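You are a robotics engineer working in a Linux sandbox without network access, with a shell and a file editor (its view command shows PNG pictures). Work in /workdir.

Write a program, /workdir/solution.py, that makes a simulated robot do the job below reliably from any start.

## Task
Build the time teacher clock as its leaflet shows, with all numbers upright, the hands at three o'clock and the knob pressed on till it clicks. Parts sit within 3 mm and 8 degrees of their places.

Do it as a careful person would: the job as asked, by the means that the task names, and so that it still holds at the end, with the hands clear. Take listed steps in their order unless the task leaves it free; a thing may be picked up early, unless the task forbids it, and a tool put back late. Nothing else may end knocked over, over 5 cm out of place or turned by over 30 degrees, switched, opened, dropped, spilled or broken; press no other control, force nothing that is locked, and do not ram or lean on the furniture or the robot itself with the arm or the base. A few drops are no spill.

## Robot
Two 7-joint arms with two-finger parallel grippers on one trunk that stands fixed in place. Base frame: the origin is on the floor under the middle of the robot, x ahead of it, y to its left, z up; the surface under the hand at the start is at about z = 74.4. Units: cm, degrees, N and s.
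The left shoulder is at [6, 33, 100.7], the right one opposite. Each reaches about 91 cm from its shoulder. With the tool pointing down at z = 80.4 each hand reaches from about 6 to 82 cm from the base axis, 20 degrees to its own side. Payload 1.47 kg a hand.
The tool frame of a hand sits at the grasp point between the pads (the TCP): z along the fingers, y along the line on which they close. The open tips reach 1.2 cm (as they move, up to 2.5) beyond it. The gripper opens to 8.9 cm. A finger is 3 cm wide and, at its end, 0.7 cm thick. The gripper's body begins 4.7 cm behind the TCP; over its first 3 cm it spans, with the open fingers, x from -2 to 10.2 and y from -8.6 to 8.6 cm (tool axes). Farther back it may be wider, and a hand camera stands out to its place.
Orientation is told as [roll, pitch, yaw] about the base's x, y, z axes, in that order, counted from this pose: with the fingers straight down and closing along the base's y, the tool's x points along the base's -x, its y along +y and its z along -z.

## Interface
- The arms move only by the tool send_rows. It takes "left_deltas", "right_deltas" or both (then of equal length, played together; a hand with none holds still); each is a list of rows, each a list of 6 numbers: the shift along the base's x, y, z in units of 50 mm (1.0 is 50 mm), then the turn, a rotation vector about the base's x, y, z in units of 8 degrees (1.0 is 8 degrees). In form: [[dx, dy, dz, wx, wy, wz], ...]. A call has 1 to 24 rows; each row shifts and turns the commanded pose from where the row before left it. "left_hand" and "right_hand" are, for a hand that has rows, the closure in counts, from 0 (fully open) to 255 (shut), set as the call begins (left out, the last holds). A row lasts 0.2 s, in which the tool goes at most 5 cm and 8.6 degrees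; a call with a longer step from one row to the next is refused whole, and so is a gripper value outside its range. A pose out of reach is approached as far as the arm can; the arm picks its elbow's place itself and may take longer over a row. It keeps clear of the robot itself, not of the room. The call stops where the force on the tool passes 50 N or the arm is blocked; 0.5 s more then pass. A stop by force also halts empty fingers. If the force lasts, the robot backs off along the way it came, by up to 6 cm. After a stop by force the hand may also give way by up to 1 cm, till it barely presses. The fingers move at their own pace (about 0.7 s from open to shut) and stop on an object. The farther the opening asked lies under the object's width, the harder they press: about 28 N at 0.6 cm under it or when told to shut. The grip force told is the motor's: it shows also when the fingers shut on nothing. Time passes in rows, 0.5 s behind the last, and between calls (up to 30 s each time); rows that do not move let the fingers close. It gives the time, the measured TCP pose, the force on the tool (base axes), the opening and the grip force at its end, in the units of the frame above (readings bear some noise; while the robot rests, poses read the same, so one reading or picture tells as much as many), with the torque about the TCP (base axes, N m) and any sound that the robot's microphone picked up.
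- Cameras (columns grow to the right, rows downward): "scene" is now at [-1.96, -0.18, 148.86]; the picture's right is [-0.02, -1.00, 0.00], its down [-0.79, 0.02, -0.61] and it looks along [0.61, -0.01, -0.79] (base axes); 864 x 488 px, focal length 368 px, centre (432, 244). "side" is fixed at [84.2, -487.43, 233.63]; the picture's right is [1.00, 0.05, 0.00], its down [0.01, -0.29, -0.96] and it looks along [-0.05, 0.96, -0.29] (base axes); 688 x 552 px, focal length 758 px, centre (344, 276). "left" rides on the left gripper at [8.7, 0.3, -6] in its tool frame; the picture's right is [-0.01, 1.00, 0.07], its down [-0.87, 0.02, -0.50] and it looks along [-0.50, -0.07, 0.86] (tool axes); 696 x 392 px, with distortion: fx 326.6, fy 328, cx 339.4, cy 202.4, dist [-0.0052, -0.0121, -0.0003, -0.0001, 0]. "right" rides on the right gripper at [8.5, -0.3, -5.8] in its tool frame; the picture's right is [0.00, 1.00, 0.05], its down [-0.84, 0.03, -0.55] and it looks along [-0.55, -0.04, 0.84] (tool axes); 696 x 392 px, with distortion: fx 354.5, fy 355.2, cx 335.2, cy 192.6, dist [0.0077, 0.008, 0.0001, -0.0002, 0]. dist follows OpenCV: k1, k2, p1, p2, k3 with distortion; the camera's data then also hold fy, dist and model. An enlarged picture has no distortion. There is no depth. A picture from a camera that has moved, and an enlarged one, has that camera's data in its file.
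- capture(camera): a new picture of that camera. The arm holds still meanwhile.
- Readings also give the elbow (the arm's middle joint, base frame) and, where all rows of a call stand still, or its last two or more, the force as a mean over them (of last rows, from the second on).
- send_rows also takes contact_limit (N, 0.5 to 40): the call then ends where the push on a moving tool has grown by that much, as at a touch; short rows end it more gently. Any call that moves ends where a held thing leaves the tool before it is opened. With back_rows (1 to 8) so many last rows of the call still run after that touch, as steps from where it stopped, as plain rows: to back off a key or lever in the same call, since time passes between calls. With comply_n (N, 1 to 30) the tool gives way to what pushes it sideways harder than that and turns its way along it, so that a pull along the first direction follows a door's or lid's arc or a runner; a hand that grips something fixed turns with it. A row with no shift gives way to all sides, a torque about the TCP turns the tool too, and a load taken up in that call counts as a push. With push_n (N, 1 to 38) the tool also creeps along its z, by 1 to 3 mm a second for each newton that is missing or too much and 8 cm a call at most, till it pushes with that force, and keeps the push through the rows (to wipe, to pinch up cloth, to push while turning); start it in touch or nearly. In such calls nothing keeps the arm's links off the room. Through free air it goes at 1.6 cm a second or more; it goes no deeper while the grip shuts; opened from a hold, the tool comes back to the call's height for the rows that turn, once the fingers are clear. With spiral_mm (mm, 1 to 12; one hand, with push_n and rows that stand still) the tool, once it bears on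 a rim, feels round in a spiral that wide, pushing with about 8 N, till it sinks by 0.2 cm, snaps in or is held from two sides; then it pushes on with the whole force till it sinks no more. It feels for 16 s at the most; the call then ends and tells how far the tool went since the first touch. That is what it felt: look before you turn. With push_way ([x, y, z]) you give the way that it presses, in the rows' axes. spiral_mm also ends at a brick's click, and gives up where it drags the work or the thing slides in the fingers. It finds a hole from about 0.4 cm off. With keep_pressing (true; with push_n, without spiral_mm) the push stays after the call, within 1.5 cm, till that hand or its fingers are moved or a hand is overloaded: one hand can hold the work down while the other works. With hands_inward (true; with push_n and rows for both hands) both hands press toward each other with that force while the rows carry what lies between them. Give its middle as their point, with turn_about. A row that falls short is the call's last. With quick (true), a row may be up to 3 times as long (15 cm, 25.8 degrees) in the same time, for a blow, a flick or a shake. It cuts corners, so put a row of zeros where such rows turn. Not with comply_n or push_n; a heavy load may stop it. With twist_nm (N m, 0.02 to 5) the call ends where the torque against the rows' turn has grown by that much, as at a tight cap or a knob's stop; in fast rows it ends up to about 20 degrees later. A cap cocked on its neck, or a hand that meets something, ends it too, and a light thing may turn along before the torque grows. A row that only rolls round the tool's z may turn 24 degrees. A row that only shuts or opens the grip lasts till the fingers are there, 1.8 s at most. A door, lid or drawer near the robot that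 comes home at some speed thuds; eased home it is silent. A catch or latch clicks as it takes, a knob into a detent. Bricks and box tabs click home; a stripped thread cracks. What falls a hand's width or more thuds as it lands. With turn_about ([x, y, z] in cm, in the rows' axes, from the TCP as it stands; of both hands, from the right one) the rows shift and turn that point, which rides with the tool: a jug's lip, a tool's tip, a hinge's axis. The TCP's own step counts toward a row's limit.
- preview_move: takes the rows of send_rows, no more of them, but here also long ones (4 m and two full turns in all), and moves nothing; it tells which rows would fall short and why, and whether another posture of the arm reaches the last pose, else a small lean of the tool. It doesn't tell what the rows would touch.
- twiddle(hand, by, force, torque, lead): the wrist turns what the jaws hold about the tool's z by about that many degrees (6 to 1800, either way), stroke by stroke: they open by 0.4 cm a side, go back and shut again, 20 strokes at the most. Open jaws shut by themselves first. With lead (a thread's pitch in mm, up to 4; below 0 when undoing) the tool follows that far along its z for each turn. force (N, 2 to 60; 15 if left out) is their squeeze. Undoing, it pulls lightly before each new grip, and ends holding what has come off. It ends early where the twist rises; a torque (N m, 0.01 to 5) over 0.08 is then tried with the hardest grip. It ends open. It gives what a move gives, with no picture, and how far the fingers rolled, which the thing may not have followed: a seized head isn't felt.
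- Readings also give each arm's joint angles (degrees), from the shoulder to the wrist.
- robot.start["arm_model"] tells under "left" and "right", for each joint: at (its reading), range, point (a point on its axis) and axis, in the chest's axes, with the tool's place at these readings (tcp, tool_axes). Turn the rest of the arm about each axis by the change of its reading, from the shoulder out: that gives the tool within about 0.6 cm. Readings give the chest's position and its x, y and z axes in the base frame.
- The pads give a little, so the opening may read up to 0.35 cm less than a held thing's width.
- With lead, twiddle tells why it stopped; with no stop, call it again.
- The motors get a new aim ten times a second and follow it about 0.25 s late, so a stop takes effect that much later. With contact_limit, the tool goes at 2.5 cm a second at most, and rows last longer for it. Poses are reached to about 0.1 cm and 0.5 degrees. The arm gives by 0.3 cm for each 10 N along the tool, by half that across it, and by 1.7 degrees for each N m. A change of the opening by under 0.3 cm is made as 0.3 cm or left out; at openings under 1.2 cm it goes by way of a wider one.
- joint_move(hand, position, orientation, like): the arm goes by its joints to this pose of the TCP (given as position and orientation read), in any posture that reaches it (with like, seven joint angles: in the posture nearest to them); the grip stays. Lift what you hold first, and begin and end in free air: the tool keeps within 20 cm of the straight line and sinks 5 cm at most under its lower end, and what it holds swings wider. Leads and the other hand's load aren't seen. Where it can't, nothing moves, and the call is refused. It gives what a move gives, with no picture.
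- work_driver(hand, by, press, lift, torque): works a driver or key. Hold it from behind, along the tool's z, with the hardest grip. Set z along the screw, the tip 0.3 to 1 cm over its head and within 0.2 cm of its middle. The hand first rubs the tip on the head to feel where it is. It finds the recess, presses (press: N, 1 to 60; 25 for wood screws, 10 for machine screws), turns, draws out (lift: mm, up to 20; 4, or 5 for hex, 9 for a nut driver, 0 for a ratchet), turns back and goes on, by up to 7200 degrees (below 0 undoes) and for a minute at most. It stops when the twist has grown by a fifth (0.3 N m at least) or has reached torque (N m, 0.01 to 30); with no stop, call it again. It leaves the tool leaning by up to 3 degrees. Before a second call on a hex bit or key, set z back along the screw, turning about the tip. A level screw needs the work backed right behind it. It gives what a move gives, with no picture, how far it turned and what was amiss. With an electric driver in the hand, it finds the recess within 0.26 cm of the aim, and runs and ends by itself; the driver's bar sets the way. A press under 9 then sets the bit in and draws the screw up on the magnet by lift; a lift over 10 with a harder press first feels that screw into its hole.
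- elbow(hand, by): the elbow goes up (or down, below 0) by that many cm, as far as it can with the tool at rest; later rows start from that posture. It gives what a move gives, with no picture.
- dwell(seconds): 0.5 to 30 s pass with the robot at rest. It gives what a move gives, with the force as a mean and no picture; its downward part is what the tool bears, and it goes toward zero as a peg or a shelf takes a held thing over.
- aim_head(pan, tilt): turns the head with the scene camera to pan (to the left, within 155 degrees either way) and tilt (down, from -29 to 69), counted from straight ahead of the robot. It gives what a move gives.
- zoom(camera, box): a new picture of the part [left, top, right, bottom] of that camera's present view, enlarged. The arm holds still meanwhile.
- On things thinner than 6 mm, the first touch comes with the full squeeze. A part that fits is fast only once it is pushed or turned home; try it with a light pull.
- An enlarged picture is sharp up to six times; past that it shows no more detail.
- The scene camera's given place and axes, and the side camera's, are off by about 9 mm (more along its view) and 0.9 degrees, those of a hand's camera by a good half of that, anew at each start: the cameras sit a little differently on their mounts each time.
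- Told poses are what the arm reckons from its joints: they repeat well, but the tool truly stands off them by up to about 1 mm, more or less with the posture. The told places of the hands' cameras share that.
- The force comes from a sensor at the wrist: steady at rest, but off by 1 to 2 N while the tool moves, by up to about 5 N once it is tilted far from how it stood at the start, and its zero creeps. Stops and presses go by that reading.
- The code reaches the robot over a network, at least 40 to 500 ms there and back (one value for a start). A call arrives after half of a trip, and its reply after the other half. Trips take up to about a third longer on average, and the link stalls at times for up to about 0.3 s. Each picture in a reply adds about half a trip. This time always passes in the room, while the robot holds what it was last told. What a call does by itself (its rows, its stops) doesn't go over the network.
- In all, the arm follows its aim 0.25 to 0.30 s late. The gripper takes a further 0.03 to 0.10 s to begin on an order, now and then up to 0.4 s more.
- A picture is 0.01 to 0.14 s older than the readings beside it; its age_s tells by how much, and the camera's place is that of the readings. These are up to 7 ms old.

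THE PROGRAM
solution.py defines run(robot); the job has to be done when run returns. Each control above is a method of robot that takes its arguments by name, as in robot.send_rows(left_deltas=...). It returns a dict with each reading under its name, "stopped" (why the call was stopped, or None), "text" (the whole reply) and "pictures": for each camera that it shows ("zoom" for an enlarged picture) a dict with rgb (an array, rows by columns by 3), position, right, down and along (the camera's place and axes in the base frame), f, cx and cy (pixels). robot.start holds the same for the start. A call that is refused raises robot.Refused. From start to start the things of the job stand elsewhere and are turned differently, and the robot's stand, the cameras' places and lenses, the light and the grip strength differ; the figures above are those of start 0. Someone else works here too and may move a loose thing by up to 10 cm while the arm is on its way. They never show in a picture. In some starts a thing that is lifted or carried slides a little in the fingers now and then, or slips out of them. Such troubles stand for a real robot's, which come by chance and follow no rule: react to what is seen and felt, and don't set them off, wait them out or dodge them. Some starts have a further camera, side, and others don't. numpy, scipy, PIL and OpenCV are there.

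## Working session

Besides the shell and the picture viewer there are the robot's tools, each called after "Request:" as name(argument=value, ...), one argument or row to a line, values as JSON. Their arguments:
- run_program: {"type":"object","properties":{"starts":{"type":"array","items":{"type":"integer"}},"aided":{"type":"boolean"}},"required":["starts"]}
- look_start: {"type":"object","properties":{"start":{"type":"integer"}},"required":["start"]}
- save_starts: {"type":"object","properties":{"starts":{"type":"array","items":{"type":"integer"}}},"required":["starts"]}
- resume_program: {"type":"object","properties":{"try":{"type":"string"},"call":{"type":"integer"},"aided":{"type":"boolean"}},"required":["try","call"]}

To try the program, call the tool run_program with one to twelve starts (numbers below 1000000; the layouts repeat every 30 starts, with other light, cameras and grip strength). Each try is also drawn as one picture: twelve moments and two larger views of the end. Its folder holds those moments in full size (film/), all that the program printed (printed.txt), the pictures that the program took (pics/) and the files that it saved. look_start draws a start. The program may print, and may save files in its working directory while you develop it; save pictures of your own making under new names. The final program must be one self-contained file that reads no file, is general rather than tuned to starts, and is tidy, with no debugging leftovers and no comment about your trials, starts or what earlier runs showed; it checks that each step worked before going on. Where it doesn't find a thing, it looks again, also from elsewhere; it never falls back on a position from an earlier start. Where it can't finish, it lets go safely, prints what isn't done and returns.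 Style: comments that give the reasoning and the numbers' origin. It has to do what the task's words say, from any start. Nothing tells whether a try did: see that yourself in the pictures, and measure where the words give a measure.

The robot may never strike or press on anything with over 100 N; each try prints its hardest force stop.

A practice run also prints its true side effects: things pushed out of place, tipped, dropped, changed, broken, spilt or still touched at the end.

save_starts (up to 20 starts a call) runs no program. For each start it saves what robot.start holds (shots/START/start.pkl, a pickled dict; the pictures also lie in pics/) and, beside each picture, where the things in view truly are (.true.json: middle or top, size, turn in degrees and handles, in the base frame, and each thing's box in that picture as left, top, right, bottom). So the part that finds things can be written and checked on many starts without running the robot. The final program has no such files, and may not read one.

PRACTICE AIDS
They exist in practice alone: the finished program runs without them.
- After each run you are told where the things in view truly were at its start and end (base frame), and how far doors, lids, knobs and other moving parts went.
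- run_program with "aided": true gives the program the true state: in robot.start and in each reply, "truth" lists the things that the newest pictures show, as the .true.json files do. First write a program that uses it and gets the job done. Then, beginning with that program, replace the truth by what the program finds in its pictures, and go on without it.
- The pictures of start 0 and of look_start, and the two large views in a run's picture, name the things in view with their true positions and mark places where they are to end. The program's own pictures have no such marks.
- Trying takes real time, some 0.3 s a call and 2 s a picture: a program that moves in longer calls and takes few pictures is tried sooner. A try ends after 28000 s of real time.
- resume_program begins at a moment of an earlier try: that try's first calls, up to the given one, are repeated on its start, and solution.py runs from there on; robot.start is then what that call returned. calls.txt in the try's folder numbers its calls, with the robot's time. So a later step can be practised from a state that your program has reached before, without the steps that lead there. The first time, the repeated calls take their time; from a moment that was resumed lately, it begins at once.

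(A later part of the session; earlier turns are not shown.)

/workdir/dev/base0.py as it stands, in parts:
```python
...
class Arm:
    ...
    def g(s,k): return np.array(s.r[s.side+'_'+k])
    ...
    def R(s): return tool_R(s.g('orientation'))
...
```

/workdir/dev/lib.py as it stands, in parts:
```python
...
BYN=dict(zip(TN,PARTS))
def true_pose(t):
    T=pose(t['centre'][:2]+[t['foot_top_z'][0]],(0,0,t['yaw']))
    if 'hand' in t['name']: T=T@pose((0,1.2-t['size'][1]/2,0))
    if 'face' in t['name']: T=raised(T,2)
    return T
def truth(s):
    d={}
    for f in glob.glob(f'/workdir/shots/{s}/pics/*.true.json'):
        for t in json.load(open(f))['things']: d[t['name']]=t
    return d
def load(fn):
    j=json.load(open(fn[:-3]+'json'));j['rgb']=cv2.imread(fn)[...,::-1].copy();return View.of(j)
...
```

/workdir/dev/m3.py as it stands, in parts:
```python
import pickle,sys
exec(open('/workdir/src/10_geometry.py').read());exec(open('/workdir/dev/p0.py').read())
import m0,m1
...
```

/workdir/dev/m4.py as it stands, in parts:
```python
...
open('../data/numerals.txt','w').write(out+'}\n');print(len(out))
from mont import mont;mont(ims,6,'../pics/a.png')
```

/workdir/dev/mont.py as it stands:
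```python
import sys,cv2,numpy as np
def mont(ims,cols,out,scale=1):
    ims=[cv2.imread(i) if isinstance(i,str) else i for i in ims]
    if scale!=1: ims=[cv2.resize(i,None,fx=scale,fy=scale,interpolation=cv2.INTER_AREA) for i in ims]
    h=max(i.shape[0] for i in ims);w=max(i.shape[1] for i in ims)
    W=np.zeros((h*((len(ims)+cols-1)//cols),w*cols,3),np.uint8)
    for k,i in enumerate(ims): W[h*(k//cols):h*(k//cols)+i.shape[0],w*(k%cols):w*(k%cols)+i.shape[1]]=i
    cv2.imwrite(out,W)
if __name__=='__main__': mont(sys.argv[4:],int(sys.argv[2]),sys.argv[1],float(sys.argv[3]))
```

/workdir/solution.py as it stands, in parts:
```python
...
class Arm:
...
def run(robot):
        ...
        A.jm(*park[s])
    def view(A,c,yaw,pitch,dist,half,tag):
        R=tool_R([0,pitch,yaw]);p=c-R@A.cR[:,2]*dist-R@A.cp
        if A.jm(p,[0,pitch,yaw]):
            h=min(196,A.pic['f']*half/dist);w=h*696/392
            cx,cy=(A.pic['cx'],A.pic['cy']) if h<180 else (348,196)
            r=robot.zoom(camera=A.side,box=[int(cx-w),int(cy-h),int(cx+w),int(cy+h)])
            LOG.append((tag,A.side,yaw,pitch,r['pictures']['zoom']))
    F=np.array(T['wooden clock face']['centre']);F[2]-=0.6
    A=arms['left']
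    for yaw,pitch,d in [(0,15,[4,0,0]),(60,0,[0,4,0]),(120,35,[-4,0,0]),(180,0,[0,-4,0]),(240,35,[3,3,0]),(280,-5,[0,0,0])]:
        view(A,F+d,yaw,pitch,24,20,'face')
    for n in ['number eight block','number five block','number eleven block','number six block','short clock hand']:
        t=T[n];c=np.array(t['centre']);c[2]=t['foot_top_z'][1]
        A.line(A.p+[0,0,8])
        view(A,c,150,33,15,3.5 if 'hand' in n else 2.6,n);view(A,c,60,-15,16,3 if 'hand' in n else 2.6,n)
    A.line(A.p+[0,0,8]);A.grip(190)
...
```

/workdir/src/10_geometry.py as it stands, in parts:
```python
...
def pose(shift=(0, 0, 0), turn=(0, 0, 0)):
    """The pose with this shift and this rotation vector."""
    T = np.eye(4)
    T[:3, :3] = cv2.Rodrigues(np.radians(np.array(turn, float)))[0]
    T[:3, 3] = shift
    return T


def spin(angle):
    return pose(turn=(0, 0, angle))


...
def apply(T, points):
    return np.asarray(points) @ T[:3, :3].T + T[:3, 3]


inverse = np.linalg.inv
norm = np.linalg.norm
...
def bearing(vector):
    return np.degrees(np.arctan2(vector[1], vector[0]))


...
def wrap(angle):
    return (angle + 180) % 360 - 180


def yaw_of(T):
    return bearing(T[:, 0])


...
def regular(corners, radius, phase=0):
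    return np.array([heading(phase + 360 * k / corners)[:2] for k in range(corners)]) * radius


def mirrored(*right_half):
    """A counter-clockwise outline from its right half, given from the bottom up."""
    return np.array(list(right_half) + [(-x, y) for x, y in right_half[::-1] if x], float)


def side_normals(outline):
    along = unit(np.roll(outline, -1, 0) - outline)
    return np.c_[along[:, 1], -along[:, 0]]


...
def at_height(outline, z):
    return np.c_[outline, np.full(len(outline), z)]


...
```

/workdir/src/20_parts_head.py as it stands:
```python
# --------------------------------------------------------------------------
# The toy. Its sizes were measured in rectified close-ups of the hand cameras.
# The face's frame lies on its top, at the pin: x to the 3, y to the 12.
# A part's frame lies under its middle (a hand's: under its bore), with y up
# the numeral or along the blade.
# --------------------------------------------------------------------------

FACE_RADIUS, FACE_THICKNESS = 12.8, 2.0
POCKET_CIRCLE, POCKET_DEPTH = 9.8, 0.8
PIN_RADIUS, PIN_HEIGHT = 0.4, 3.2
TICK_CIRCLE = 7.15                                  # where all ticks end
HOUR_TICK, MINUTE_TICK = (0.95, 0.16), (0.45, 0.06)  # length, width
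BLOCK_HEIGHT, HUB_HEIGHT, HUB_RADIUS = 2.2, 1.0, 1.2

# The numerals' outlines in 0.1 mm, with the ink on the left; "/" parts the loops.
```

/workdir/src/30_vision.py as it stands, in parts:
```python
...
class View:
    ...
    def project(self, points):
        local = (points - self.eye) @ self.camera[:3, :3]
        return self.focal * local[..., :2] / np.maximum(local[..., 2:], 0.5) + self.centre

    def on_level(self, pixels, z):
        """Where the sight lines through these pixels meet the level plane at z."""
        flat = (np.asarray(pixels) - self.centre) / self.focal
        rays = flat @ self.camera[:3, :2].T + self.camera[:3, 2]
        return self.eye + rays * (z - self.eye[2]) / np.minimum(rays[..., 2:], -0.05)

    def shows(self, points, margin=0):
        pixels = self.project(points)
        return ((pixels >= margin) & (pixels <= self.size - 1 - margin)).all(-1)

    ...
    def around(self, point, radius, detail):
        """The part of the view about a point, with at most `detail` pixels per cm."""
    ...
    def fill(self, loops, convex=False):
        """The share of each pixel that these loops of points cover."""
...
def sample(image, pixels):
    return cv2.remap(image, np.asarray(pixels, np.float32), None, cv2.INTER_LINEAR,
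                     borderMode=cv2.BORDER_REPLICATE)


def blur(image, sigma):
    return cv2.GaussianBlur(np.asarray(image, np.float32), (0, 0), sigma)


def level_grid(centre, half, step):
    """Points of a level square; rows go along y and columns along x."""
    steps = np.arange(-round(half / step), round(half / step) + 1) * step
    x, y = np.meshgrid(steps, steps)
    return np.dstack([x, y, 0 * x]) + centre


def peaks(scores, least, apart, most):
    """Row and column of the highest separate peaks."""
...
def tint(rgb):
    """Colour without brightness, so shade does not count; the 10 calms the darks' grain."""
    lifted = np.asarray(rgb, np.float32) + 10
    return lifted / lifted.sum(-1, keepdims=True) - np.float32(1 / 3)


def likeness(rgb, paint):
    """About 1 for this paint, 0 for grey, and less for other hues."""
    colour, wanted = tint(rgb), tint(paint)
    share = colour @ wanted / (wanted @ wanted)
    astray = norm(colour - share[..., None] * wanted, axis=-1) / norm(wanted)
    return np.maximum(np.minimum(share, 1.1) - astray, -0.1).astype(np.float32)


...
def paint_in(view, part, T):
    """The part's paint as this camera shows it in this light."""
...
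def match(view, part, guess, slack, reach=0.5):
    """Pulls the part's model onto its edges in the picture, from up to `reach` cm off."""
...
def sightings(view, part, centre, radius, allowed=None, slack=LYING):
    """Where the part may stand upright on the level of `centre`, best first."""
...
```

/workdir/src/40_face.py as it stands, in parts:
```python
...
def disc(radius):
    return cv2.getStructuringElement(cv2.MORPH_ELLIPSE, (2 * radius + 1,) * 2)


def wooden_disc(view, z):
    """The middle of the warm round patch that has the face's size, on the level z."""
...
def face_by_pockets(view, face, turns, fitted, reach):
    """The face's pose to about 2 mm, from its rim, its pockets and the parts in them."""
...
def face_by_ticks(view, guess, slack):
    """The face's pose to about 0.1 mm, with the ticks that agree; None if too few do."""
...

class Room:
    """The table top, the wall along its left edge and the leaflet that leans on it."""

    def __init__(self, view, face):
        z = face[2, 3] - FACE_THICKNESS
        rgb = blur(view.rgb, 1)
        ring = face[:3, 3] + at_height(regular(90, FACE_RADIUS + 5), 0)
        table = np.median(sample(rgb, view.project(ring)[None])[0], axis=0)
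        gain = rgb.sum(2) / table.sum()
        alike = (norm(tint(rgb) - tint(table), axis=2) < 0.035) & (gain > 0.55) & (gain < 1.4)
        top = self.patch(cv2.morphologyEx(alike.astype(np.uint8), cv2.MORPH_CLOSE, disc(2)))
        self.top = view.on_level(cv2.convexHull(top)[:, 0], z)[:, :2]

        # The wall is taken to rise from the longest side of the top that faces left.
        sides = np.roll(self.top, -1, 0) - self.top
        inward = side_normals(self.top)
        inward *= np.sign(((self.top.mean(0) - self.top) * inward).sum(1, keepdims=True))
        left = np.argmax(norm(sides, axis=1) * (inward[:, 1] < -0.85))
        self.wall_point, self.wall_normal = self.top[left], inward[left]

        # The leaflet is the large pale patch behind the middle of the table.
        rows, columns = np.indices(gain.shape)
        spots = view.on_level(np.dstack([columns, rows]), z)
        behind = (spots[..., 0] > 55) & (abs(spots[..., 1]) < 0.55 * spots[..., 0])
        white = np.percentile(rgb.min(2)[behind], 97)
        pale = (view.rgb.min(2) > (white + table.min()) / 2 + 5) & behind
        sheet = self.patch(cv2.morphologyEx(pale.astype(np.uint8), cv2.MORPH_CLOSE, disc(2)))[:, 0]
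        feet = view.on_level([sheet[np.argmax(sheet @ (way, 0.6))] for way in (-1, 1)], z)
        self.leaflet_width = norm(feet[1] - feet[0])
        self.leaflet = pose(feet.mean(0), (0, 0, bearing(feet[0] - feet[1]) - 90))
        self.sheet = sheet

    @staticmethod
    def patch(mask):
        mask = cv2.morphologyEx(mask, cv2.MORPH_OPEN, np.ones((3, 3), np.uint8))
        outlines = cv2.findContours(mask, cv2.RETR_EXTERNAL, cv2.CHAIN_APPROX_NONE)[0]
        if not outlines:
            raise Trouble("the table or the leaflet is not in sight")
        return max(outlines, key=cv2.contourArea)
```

```bash
cd /workdir && python3 - <<'E'
s=open('src/40_face.py').read()
s=s[:s.index('class Room:')]
s+='''class Room:
    """The table top, the wall along its left edge and the leaflet that leans behind it."""

    def __init__(self, view, face):
        self.z = face[2, 3] - FACE_THICKNESS
        self.top = self.table_top(view, face)
        # The wall is taken to rise from the longest side of the top that faces left.
        lengths = norm(np.roll(self.top, -1, 0) - self.top, axis=1)
        outward = side_normals(self.top)
        left = np.argmax(lengths * (outward[:, 1] > 0.85))
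        wall = pose((*self.top[left], self.z), (0, 0, bearing(outward[left])))
        self.wall = planes_of(apply(wall, box((0, -200, -70), (20, 200, 150))))
        self.sheet = self.leaflet_corners(view, face)
        self.leaflet = planes_of(np.vstack([self.sheet, self.sheet + (30, 0, 0)]))

    def table_top(self, view, face):
        """The outline of the patch that has the colour found around the face."""
        rgb = blur(view.rgb, 1)
        ring = face[:3, 3] + at_height(regular(90, FACE_RADIUS + 5), 0)
        table = np.median(sample(rgb, view.project(ring)[None])[0], axis=0)
        gain = rgb.sum(2) / table.sum()
        alike = (norm(tint(rgb) - tint(table), axis=2) < 0.035) & (gain > 0.55) & (gain < 1.4)
        mask = cv2.morphologyEx(alike.astype(np.uint8), cv2.MORPH_CLOSE, disc(2))   # plank seams
        mask = cv2.morphologyEx(mask, cv2.MORPH_OPEN, np.ones((3, 3), np.uint8))
        patches = cv2.findContours(mask, cv2.RETR_EXTERNAL, cv2.CHAIN_APPROX_SIMPLE)[0]
        edge = view.on_level(max(patches, key=cv2.contourArea)[:, 0], self.z)[:, :2]
        return edge[ConvexHull(edge).vertices]

    def leaflet_corners(self, view, face):
        """The place at which the sheet's white margin stands out most from what is around."""
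        pale = blur(view.rgb.min(2), 0.7)
        sheet = mirrored((LEAFLET_WIDTH / 2, 0), (LEAFLET_WIDTH / 2, LEAFLET_HEIGHT))
        shares = np.linspace(0.05, 0.95, 10)[:, None, None]
        rim = sheet + shares * (np.roll(sheet, -1, 0) - sheet)
        inner, outer = (at_height((rim + by * side_normals(sheet)).reshape(-1, 2), 0)
                        for by in (-0.5, 0.5))
        feet, best = level_grid((85, 0, self.z), 30, 0.5).reshape(-1, 1, 3), (-np.inf, None)
        for turn in range(-15, 16):
            T = spin(turn - 90) @ pose(turn=(90 - LEAFLET_LEAN, 0, 0))
            paper, beyond = (sample(pale, view.project(feet + apply(T, ring)))
                             for ring in (inner, outer))
            scores = np.clip(paper - beyond, -40, 40).mean(1)
            if scores.max() > best[0]:
                best = (scores.max(), feet[scores.argmax()] + apply(T, at_height(sheet, 0)))
        return best[1]

    def margin(self, points):
        """How far points lie inside the table's edge and in front of the leaflet."""
        outward = side_normals(self.top)
        inside = ((self.top * outward).sum(1) - points[..., :2] @ outward.T).min(-1)
        return np.minimum(inside, distance(self.leaflet, points))


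'''
open('src/40_face.py','w').write(s)
s=open('src/10_geometry.py').read()
s+='''def box(low, high):
    return np.array(list(itertools.product(*zip(low, high))), float)


def planes_of(points):
    """The faces of the points' convex hull, as rows of outward normal and offset."""
    return np.unique(ConvexHull(points).equations.round(4), axis=0)


def distance(planes, points):
    """How far points lie outside a convex body; near its edges this errs on the safe side."""
    return (points @ planes[:, :3].T + planes[:, 3]).max(-1)


'''
open('src/10_geometry.py','w').write(s)
s=open('src/20_parts_head.py').read()
s=s.replace("HUB_RADIUS = 2.2, 1.0, 1.2\n","HUB_RADIUS = 2.2, 1.0, 1.2\nLEAFLET_WIDTH, LEAFLET_HEIGHT, LEAFLET_LEAN = 42.0, 29.7, 27    # an A3 sheet, leaning back\n")
open('src/20_parts_head.py','w').write(s)
E
cat > dev/t_sv.py <<'E'
from lib import *
ims=[];ROOMS={}
for s in [0,2,3,5,6,7,8,9,11,15,16,19]:
    v=load(f'../data/sv{s}.png');full=load(f'../data/full{s}.png');TR=truth(s);t0=time.time()
    F=face_by_pockets(v,pose(wooden_disc(v,76.4)),np.arange(0,360,1.5),[],2.5)
    r=face_by_ticks(v,F,(3,3,3,1,1,10));Ft=true_pose(TR['wooden clock face'])
    v.camera=full.camera=Ft@inverse(r.pose)@v.camera
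    t0=time.time();R=Room(full,Ft);z=Ft[2,3]-2;t1=time.time()
    im=full.rgb[...,::-1].copy();cv2.polylines(im,[full.project(at_height(R.top,z)).astype(np.int32),full.project(R.sheet).astype(np.int32)],True,(0,255,0));ims.append(im)
    ROOMS[s]=R.__dict__
    al=lambda g:(R.margin(g)>0)&(norm(g[...,:2]-Ft[:2,3],axis=-1)>FACE_RADIUS)
    out=[]
    for n,p in BYN.items():
        S=sightings(v,p,np.array([60,0,z]),66,al)
        if n not in TR: out.append(f'?{S[0].score:.2f}');continue
        T=true_pose(TR[n]);ok=[x for x in S if norm(x.pose[:2,3]-T[:2,3])<2 and (p.kind=='knob' or abs(wrap(yaw_of(x.pose)-yaw_of(T)))<10)]
        bad=[x.score for x in S if not any(x is o for o in ok)]
        out.append(f"{ok[0].score if ok else -1:.2f}/{max(bad,default=0):.2f}".replace('0.','.'))
    print(s,f'{t1-t0:.1f}s {time.time()-t1:.0f}s',' '.join(out),flush=True)
mont(ims,4,'../pics/a.png',.45)
pickle.dump(ROOMS,open('../data/rooms.pkl','wb'))
E
cd dev && python3 t_sv.py
```

```text
0 1.5s 12s .99/.21 .96/.14 .97/.24 .86/.20 .95/.00 .96/.22 .97/.06 .86/.16 .95/.44 .86/.32 .89/.15 .97/.30 .97/.48 .99/.35 .81/.48
2 1.4s 10s .97/.19 .92/.21 .97/.25 .92/.24 .94/.00 .95/.35 .92/.04 .84/.00 .96/.50 .92/.36 .92/.23 .91/.32 .97/.47 .99/.42 .86/.51
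3 1.5s 11s .95/.06 .93/.18 .96/.13 .89/.33 .95/.01 .97/.27 .93/.33 .92/.13 -1.00/.17 .92/.25 .94/.13 .92/.29 .94/.41 .97/.39 .96/.33
5 1.6s 12s .95/.06 .92/.16 .97/.30 -1.00/.25 .96/.30 .95/.28 .96/.05 .82/.75 -1.00/.43 .91/.37 .90/.25 .97/.22 1.00/.41 .99/.43 1.00/.51
6 1.4s 13s .92/.18 .97/.13 .91/.23 .89/.30 .95/.00 .98/.20 .93/.03 .93/.09 .86/.46 .90/.29 .97/.18 .97/.29 .98/.45 .89/.38 .82/.49
7 1.5s 13s .94/.15 .93/.13 .89/.27 .89/.23 .96/.00 .97/.24 .98/.26 .89/.77 .92/.20 .94/.36 .91/.15 .96/.29 .89/.43 .98/.35 .70/.39
8 1.6s 11s .91/.10 .93/.18 .96/.29 .84/.22 .86/.18 .88/.21 .95/.05 .83/.75 .96/.18 .93/.18 .85/.11 .94/.28 .99/.41 1.00/.40 .81/.45
9 1.6s 12s .95/.19 .98/.16 .98/.30 .95/.21 .97/.00 .95/.28 .94/.05 .86/.00 .96/.27 .93/.31 .98/.18 .96/.29 .92/.44 .96/.39 .84/.55
11 1.5s 11s .95/.19 .91/.14 .95/.38 .93/.37 .89/.00 .92/.30 .93/.04 .84/.00 .93/.53 .94/.28 .84/.18 .94/.37 .96/.53 .99/.51 .73/.54
15 1.5s 11s .96/.23 .97/.15 .90/.29 .94/.18 .96/.00 .98/.23 .95/.06 .88/.00 .97/.49 .95/.34 .96/.15 .98/.30 .87/.40 1.00/.38 .88/.52
16 1.4s 12s .95/.09 .93/.11 .97/.12 .90/.24 .95/.11 .95/.30 .93/.02 .90/.14 .89/.36 .90/.36 .90/.11 .97/.21 .94/.35 .97/.33 .66/.48
19 1.3s 11s .99/.12 .97/.19 .97/.25 .86/.34 .95/.00 .96/.20 .94/.03 .89/.15 .95/.14 .91/.31 .94/.17 .96/.34 .94/.37 .95/.31 .85/.44
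```

View /workdir/pics/a.png

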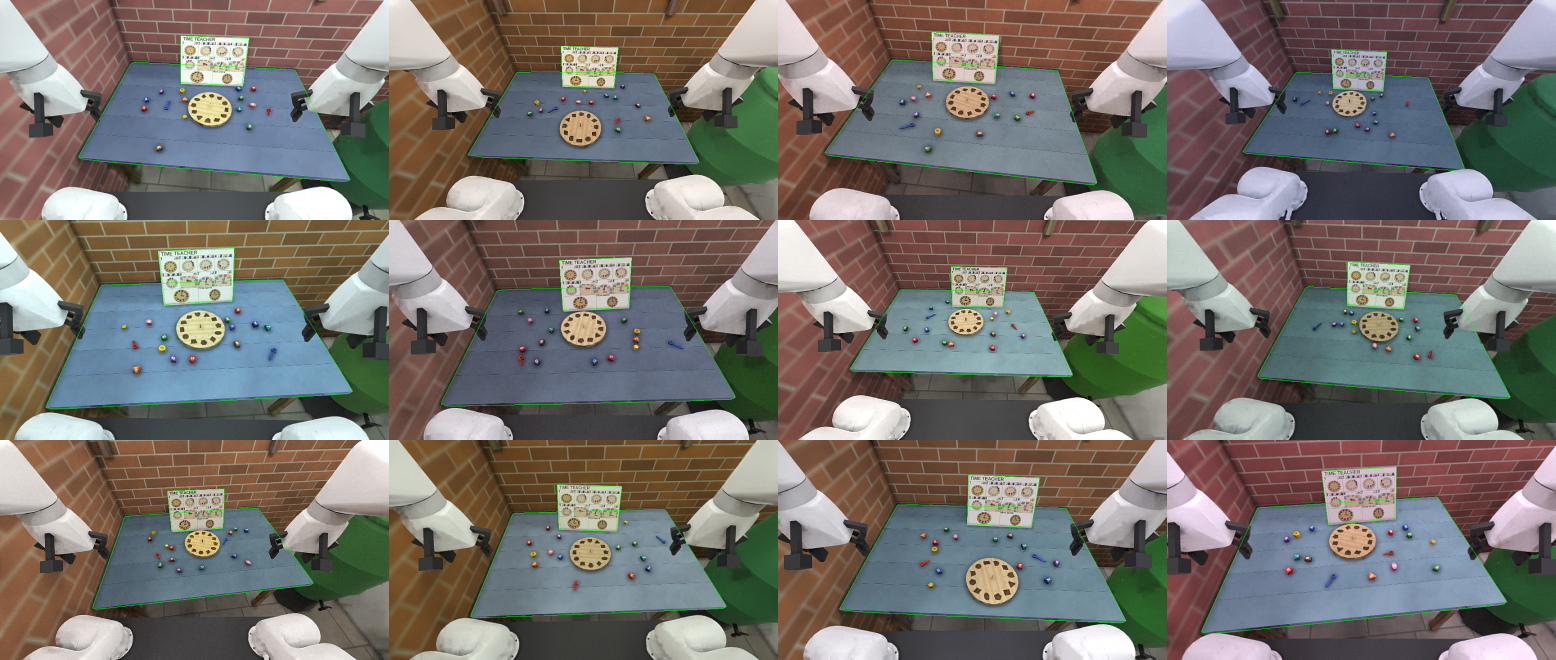

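```bash
cd /workdir/dev && cat > t_col.py <<'E'
from lib import *
RM=pickle.load(open('../data/rooms.pkl','rb'));ims=[];ALL=[]
for s in [0,2,3,5,6,7,8,9,11,15,16,19]:
    v=load(f'../data/sv{s}.png');full=load(f'../data/full{s}.png');TR=truth(s)
    F=face_by_pockets(v,pose(wooden_disc(v,76.4)),np.arange(0,360,1.5),[],2.5)
    r=face_by_ticks(v,F,(3,3,3,1,1,10));Ft=true_pose(TR['wooden clock face'])
    v.camera=full.camera=Ft@inverse(r.pose)@v.camera
    pickle.dump(v.camera,open(f'../data/cam{s}.pkl','wb'))
    m=full.fill([RM[s]['sheet']])>.99;px=full.rgb[m].astype(float);paper=np.median(px[px.sum(1)>np.percentile(px.sum(1),70)],0)
    wood=np.median(sample(full.rgb,full.project(level_grid(Ft[:3,3],4,.3))).reshape(-1,3),0)
    g=[]
    for fn in sorted(glob.glob(f'../runs/006_start{s}/pics/*zoom.png'))[:6:2]:
        t=load(fn);y,x=np.mgrid[0:488:8,0:864:8];u=(np.dstack([x,y])-t.centre)*full.focal/t.focal+full.centre
        g.append(sample(full.rgb,u).mean((0,1))/t.rgb[y,x].mean((0,1)))
    print(s,'paper',paper,'wood',wood,(wood/paper/(wood/paper).mean()).round(2),np.array(g).round(2).ravel())
    for n,p in BYN.items():
        if n in TR:
            w=v.around(apply(true_pose(TR[n]),p.middle),2,100);ims.append(cv2.resize(w.rgb,(70,70))[...,::-1].astype(np.uint8))
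        else: ims.append(np.zeros((70,70,3),np.uint8))
mont(ims,15,'../pics/a.png')
E
python3 t_col.py
```

```text
0 paper [243. 251. 243.] wood [235. 222. 160.] [1.16 1.06 0.79] [1.02 1.02 1.02 0.99 0.99 0.99 0.98 0.98 0.98]
2 paper [237. 229. 210.] wood [203. 166. 124.] [1.18 1.   0.82] [0.8  0.8  0.81 0.77 0.78 0.8  0.79 0.79 0.79]
3 paper [225. 210. 205.] wood [204. 166. 127.] [1.17 1.02 0.8 ] [1.05 1.05 1.05 1.07 1.07 1.07 1.04 1.04 1.04]
5 paper [181. 181. 198.] wood [185. 165. 141.] [1.16 1.03 0.81] [0.78 0.79 0.8  0.9  0.91 0.92 0.88 0.89 0.9 ]
6 paper [222. 241. 233.] wood [221. 219. 165.] [1.14 1.04 0.81] [0.92 0.92 0.92 1.01 1.01 1.   1.05 1.05 1.05]
7 paper [214. 208. 204.] wood [211. 182. 143.] [1.15 1.02 0.82] [1.05 1.05 1.05 1.05 1.05 1.05 0.99 0.99 0.99]
8 paper [216. 211. 199.] wood [223. 196. 151.] [1.14 1.02 0.84] [0.76 0.77 0.78 0.91 0.91 0.92 0.91 0.92 0.92]
9 paper [206. 216. 202.] wood [168. 154. 115.] [1.17 1.02 0.81] [0.69 0.69 0.7  0.87 0.87 0.88 0.82 0.82 0.83]
11 paper [205. 198. 187.] wood [219. 192. 122.] [1.19 1.08 0.73] [0.7  0.71 0.72 0.9  0.9  0.9  0.87 0.89 0.9 ]
15 paper [205. 207. 187.] wood [189. 170. 121.] [1.16 1.03 0.81] [0.79 0.79 0.79 0.83 0.84 0.85 0.83 0.83 0.84]
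16 paper [209. 205. 203.] wood [205. 178. 135.] [1.17 1.04 0.79] [0.75 0.75 0.76 0.89 0.9  0.9  0.89 0.89 0.9 ]
19 paper [209. 189. 200.] wood [212. 166. 133.] [1.19 1.03 0.78] [0.85 0.86 0.86 0.99 1.   1.   0.96 0.96 0.96]
```

View /workdir/pics/a.png

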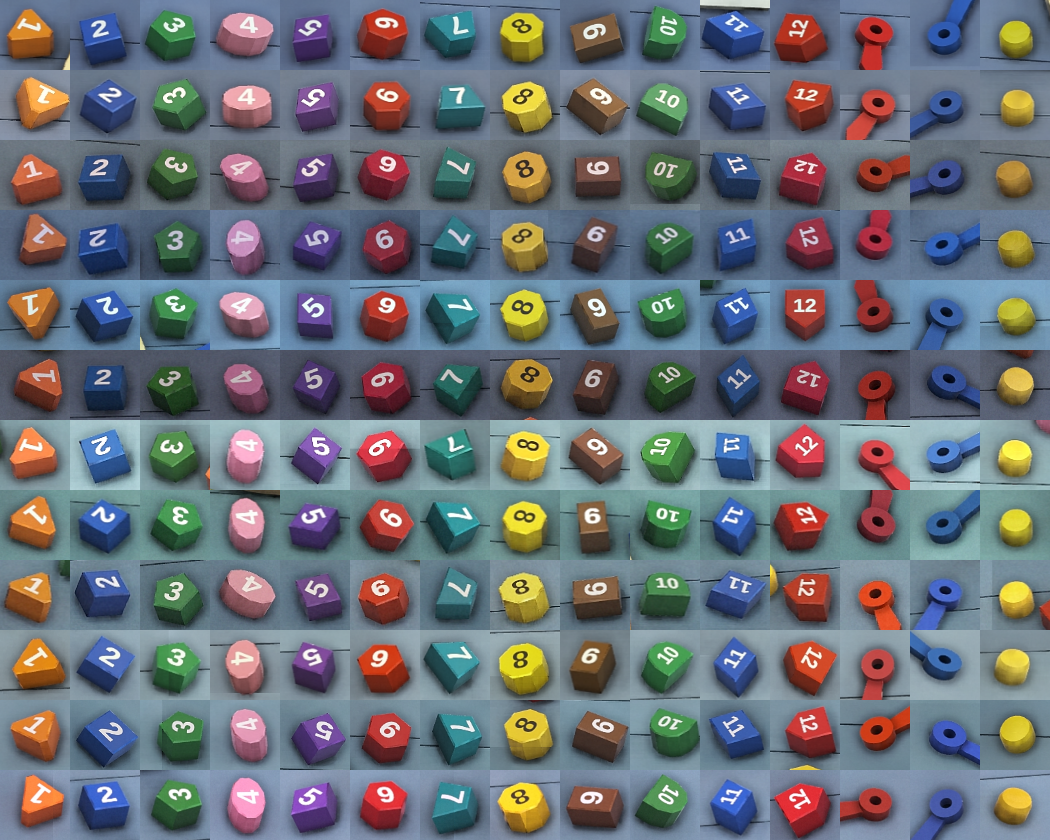

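```bash
cd /workdir/dev && cat > t_col2.py <<'E'
from lib import *
RM=pickle.load(open('../data/rooms.pkl','rb'));D=[];PA={}
for s in [0,2,3,5,6,7,8,9,11,15,16,19]:
    v=load(f'../data/sv{s}.png');TR=truth(s);Ft=true_pose(TR['wooden clock face']);v.camera=pickle.load(open(f'../data/cam{s}.pkl','rb'))
    R=Room.__new__(Room);R.__dict__=RM[s]
    wood=np.median(sample(v.rgb,v.project(level_grid(Ft[:3,3],4,.3))).reshape(-1,3),0)
    v.rgb=(v.rgb*(np.array([1.17,1.03,.8])*wood.mean()/wood)).astype(np.float32)
    grid=level_grid((60,0,R.z+1),66,.2);rgb=blur(sample(v.rgb,v.project(grid)),.8)
    al=(R.margin(grid)>0)&(norm(grid[...,:2]-Ft[:2,3],axis=-1)>FACE_RADIUS+1)&v.shows(grid)
    D.append((s,grid,rgb,al,TR))
    for n,p in BYN.items():
        if n in TR: PA.setdefault(n,[]).append(paint_in(v,p,match(v,p,true_pose(TR[n]),LYING).pose))
for n,p in BYN.items(): print(n,p.paint,np.mean(PA[n],0).round(),np.std(tint(PA[n]),0));p.paint=np.mean(PA[n],0)
def f1(rgb,p,al):
    a=likeness(rgb,p.paint);return blur(a,3.5)-blur(a,12)
def f2(rgb,p,al,k=1):
    bg=tint(np.median(rgb[al],0));c=tint(rgb)-bg;w=tint(p.paint)-bg;sh=c@w/(w@w);a=np.maximum(np.minimum(sh,1.1)-k*norm(c-sh[...,None]*w,axis=-1)/norm(w),0)
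    return blur(a,3.5)-blur(a,12)
for f in (f1,f2):
  print(f)
  for n,p in BYN.items():
    o=[]
    for s,grid,rgb,al,TR in D:
        if n not in TR: continue
        sp=f(rgb,p,al)*al;pk=peaks(sp,.01,10,20);T=true_pose(TR[n])
        k=[(i,sp[a]) for i,a in enumerate(pk) if norm(grid[a][:2]-T[:2,3])<1.8]
        o.append(f'{k[0][0]}:{k[0][1]:.2f}' if k else '  --  ')
    print(p.name[:10],' '.join(o))
E
python3 t_col2.py
```

```text
number one block [240. 130.  45.] [222. 129.  58.] [0.024 0.02  0.032]
number two block [ 52.  82. 165.] [ 60.  93. 173.] [0.014 0.015 0.019]
number three block [ 65. 140.  75.] [ 71. 132.  76.] [0.013 0.017 0.017]
number four block [225. 145. 168.] [225. 152. 179.] [0.011 0.008 0.013]
number five block [105.  55. 145.] [113.  75. 155.] [0.012 0.01  0.012]
number six block [195.  48.  45.] [191.  57.  53.] [0.038 0.019 0.042]
number seven block [ 45. 135. 142.] [ 56. 137. 145.] [0.015 0.019 0.019]
number eight block [225. 195.  40.] [228. 202.  55.] [0.016 0.022 0.03 ]
number nine block [130.  85.  60.] [127.  89.  67.] [0.017 0.009 0.021]
number ten block [ 65. 140.  75.] [ 72. 139.  78.] [0.013 0.02  0.019]
number eleven block [ 52.  82. 165.] [ 60.  97. 180.] [0.013 0.014 0.017]
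number twelve block [195.  48.  45.] [190.  56.  53.] [0.037 0.019 0.041]
short clock hand [195.  48.  45.] [188.  59.  51.] [0.04  0.021 0.039]
long clock hand [ 52.  82. 165.] [ 61.  96. 177.] [0.014 0.018 0.024]
centre knob [225. 195.  40.] [220. 196.  55.] [0.011 0.016 0.024]
<function f1 at 0x7f58a70272e0>
number 1 b 0:0.75 0:0.57 1:0.49 0:0.47 0:0.64 0:0.48 0:0.59 0:0.72 0:0.64 0:0.76 0:0.66 0:0.60
number 2 b 2:0.42 1:0.39 1:0.43 1:0.45 2:0.32 2:0.36 1:0.53 1:0.61 3:0.32 2:0.44 2:0.49 1:0.51
number 3 b 0:0.54 0:0.57 0:0.57 1:0.50 1:0.53 0:0.70 1:0.55 1:0.60 1:0.28 1:0.59 1:0.65 0:0.69
number 4 b 0:0.78 0:0.57 0:0.55 0:0.66 0:0.72 0:0.65 0:0.75 0:0.70 0:0.68 0:0.55 0:0.75 0:0.65
number 5 b 0:0.61 0:0.58 0:0.51 0:0.51 0:0.56 0:0.44 0:0.62 0:0.69 0:0.61 0:0.53 0:0.67 0:0.69
number 6 b 1:0.70 1:0.55 4:0.40 2:0.45 0:0.68 4:0.43 1:0.56 1:0.62 1:0.57 0:0.67 2:0.56 0:0.65
number 7 b 0:0.52 0:0.47 0:0.33 0:0.40 0:0.46 0:0.43 0:0.37 0:0.43 0:0.29 0:0.48 0:0.46 0:0.51
number 8 b 0:0.73 1:0.61 1:0.50 1:0.55 0:0.71 1:0.54 1:0.65 1:0.72 1:0.57 0:0.76 1:0.67 1:0.71
number 9 b 1:0.49 1:0.50 17:0.31 1:0.45 1:0.57 1:0.43 1:0.57 1:0.58 4:0.39 0:0.67 1:0.56 1:0.60
number 10  1:0.42 1:0.47 1:0.51 0:0.60 0:0.55 1:0.59 0:0.64 0:0.60 0:0.34 0:0.61 0:0.64 1:0.59
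number 11  1:0.42 3:0.35 2:0.39 2:0.44 0:0.38 4:0.25 0:0.53 1:0.58 2:0.32 1:0.42 0:0.50 0:0.57
number 12  2:0.67 2:0.54 2:0.42 3:0.44 2:0.55 2:0.45 2:0.51 0:0.67 2:0.54 1:0.59 1:0.60 0:0.65
short hand 0:0.72 0:0.60 0:0.59 0:0.59 1:0.65 0:0.69 0:0.58 2:0.46 0:0.68 2:0.52 0:0.68 2:0.60
long hand 0:0.45 0:0.44 0:0.44 0:0.48 1:0.33 0:0.46 2:0.45 2:0.48 0:0.35 0:0.47 1:0.52 2:0.39
centre kno 1:0.71 0:0.67 0:0.53 0:0.75 1:0.70 0:0.55 0:0.66 0:0.74 0:0.63 1:0.63 0:0.76 0:0.73
<function f2 at 0x7f58a4b8c220>
number 1 b 0:0.66 0:0.52 1:0.46 0:0.45 0:0.59 0:0.44 0:0.55 0:0.66 0:0.59 0:0.69 0:0.60 0:0.56
number 2 b 1:0.60 1:0.48 1:0.49 1:0.52 2:0.47 2:0.49 1:0.53 1:0.62 2:0.51 2:0.51 3:0.56 1:0.60
number 3 b 0:0.47 0:0.52 0:0.49 1:0.43 1:0.49 0:0.66 1:0.49 1:0.47 1:0.35 1:0.51 1:0.56 0:0.58
number 4 b 2:0.64 0:0.59 4:0.51 3:0.57 1:0.68 1:0.56 0:0.70 0:0.65 2:0.60 0:0.58 0:0.66 1:0.60
number 5 b 0:0.55 0:0.48 0:0.42 0:0.41 0:0.49 0:0.35 0:0.55 0:0.58 0:0.50 0:0.48 0:0.56 0:0.54
number 6 b 1:0.63 1:0.50 3:0.38 1:0.42 0:0.62 3:0.40 1:0.51 1:0.57 1:0.50 0:0.62 2:0.52 1:0.59
number 7 b 0:0.43 0:0.53 0:0.40 0:0.47 0:0.51 0:0.44 0:0.45 0:0.61 0:0.24 0:0.50 0:0.59 0:0.67
number 8 b 0:0.65 1:0.55 1:0.46 1:0.50 0:0.64 1:0.49 1:0.58 1:0.64 1:0.52 0:0.68 1:0.61 1:0.65
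number 9 b 1:0.51 1:0.49 8:0.37 1:0.45 1:0.57 1:0.45 1:0.53 1:0.55 2:0.48 0:0.62 1:0.53 1:0.57
number 10  1:0.43 1:0.43 1:0.42 0:0.55 0:0.50 1:0.54 0:0.60 0:0.49 0:0.39 0:0.53 0:0.55 1:0.53
number 11  1:0.58 3:0.43 2:0.45 2:0.50 0:0.52 4:0.34 0:0.54 1:0.60 1:0.52 1:0.49 1:0.57 0:0.68
number 12  2:0.61 2:0.49 2:0.40 3:0.41 2:0.50 2:0.42 2:0.47 0:0.61 2:0.48 1:0.53 1:0.54 0:0.59
short hand 0:0.65 0:0.55 0:0.54 0:0.54 1:0.59 0:0.62 0:0.53 2:0.44 0:0.62 2:0.48 0:0.63 2:0.55
long hand 0:0.66 0:0.55 0:0.50 0:0.54 1:0.48 0:0.61 2:0.47 2:0.47 1:0.53 0:0.55 0:0.61 2:0.44
centre kno 1:0.63 0:0.61 0:0.49 0:0.68 1:0.64 0:0.50 0:0.60 0:0.66 0:0.58 1:0.57 0:0.69 0:0.66
```

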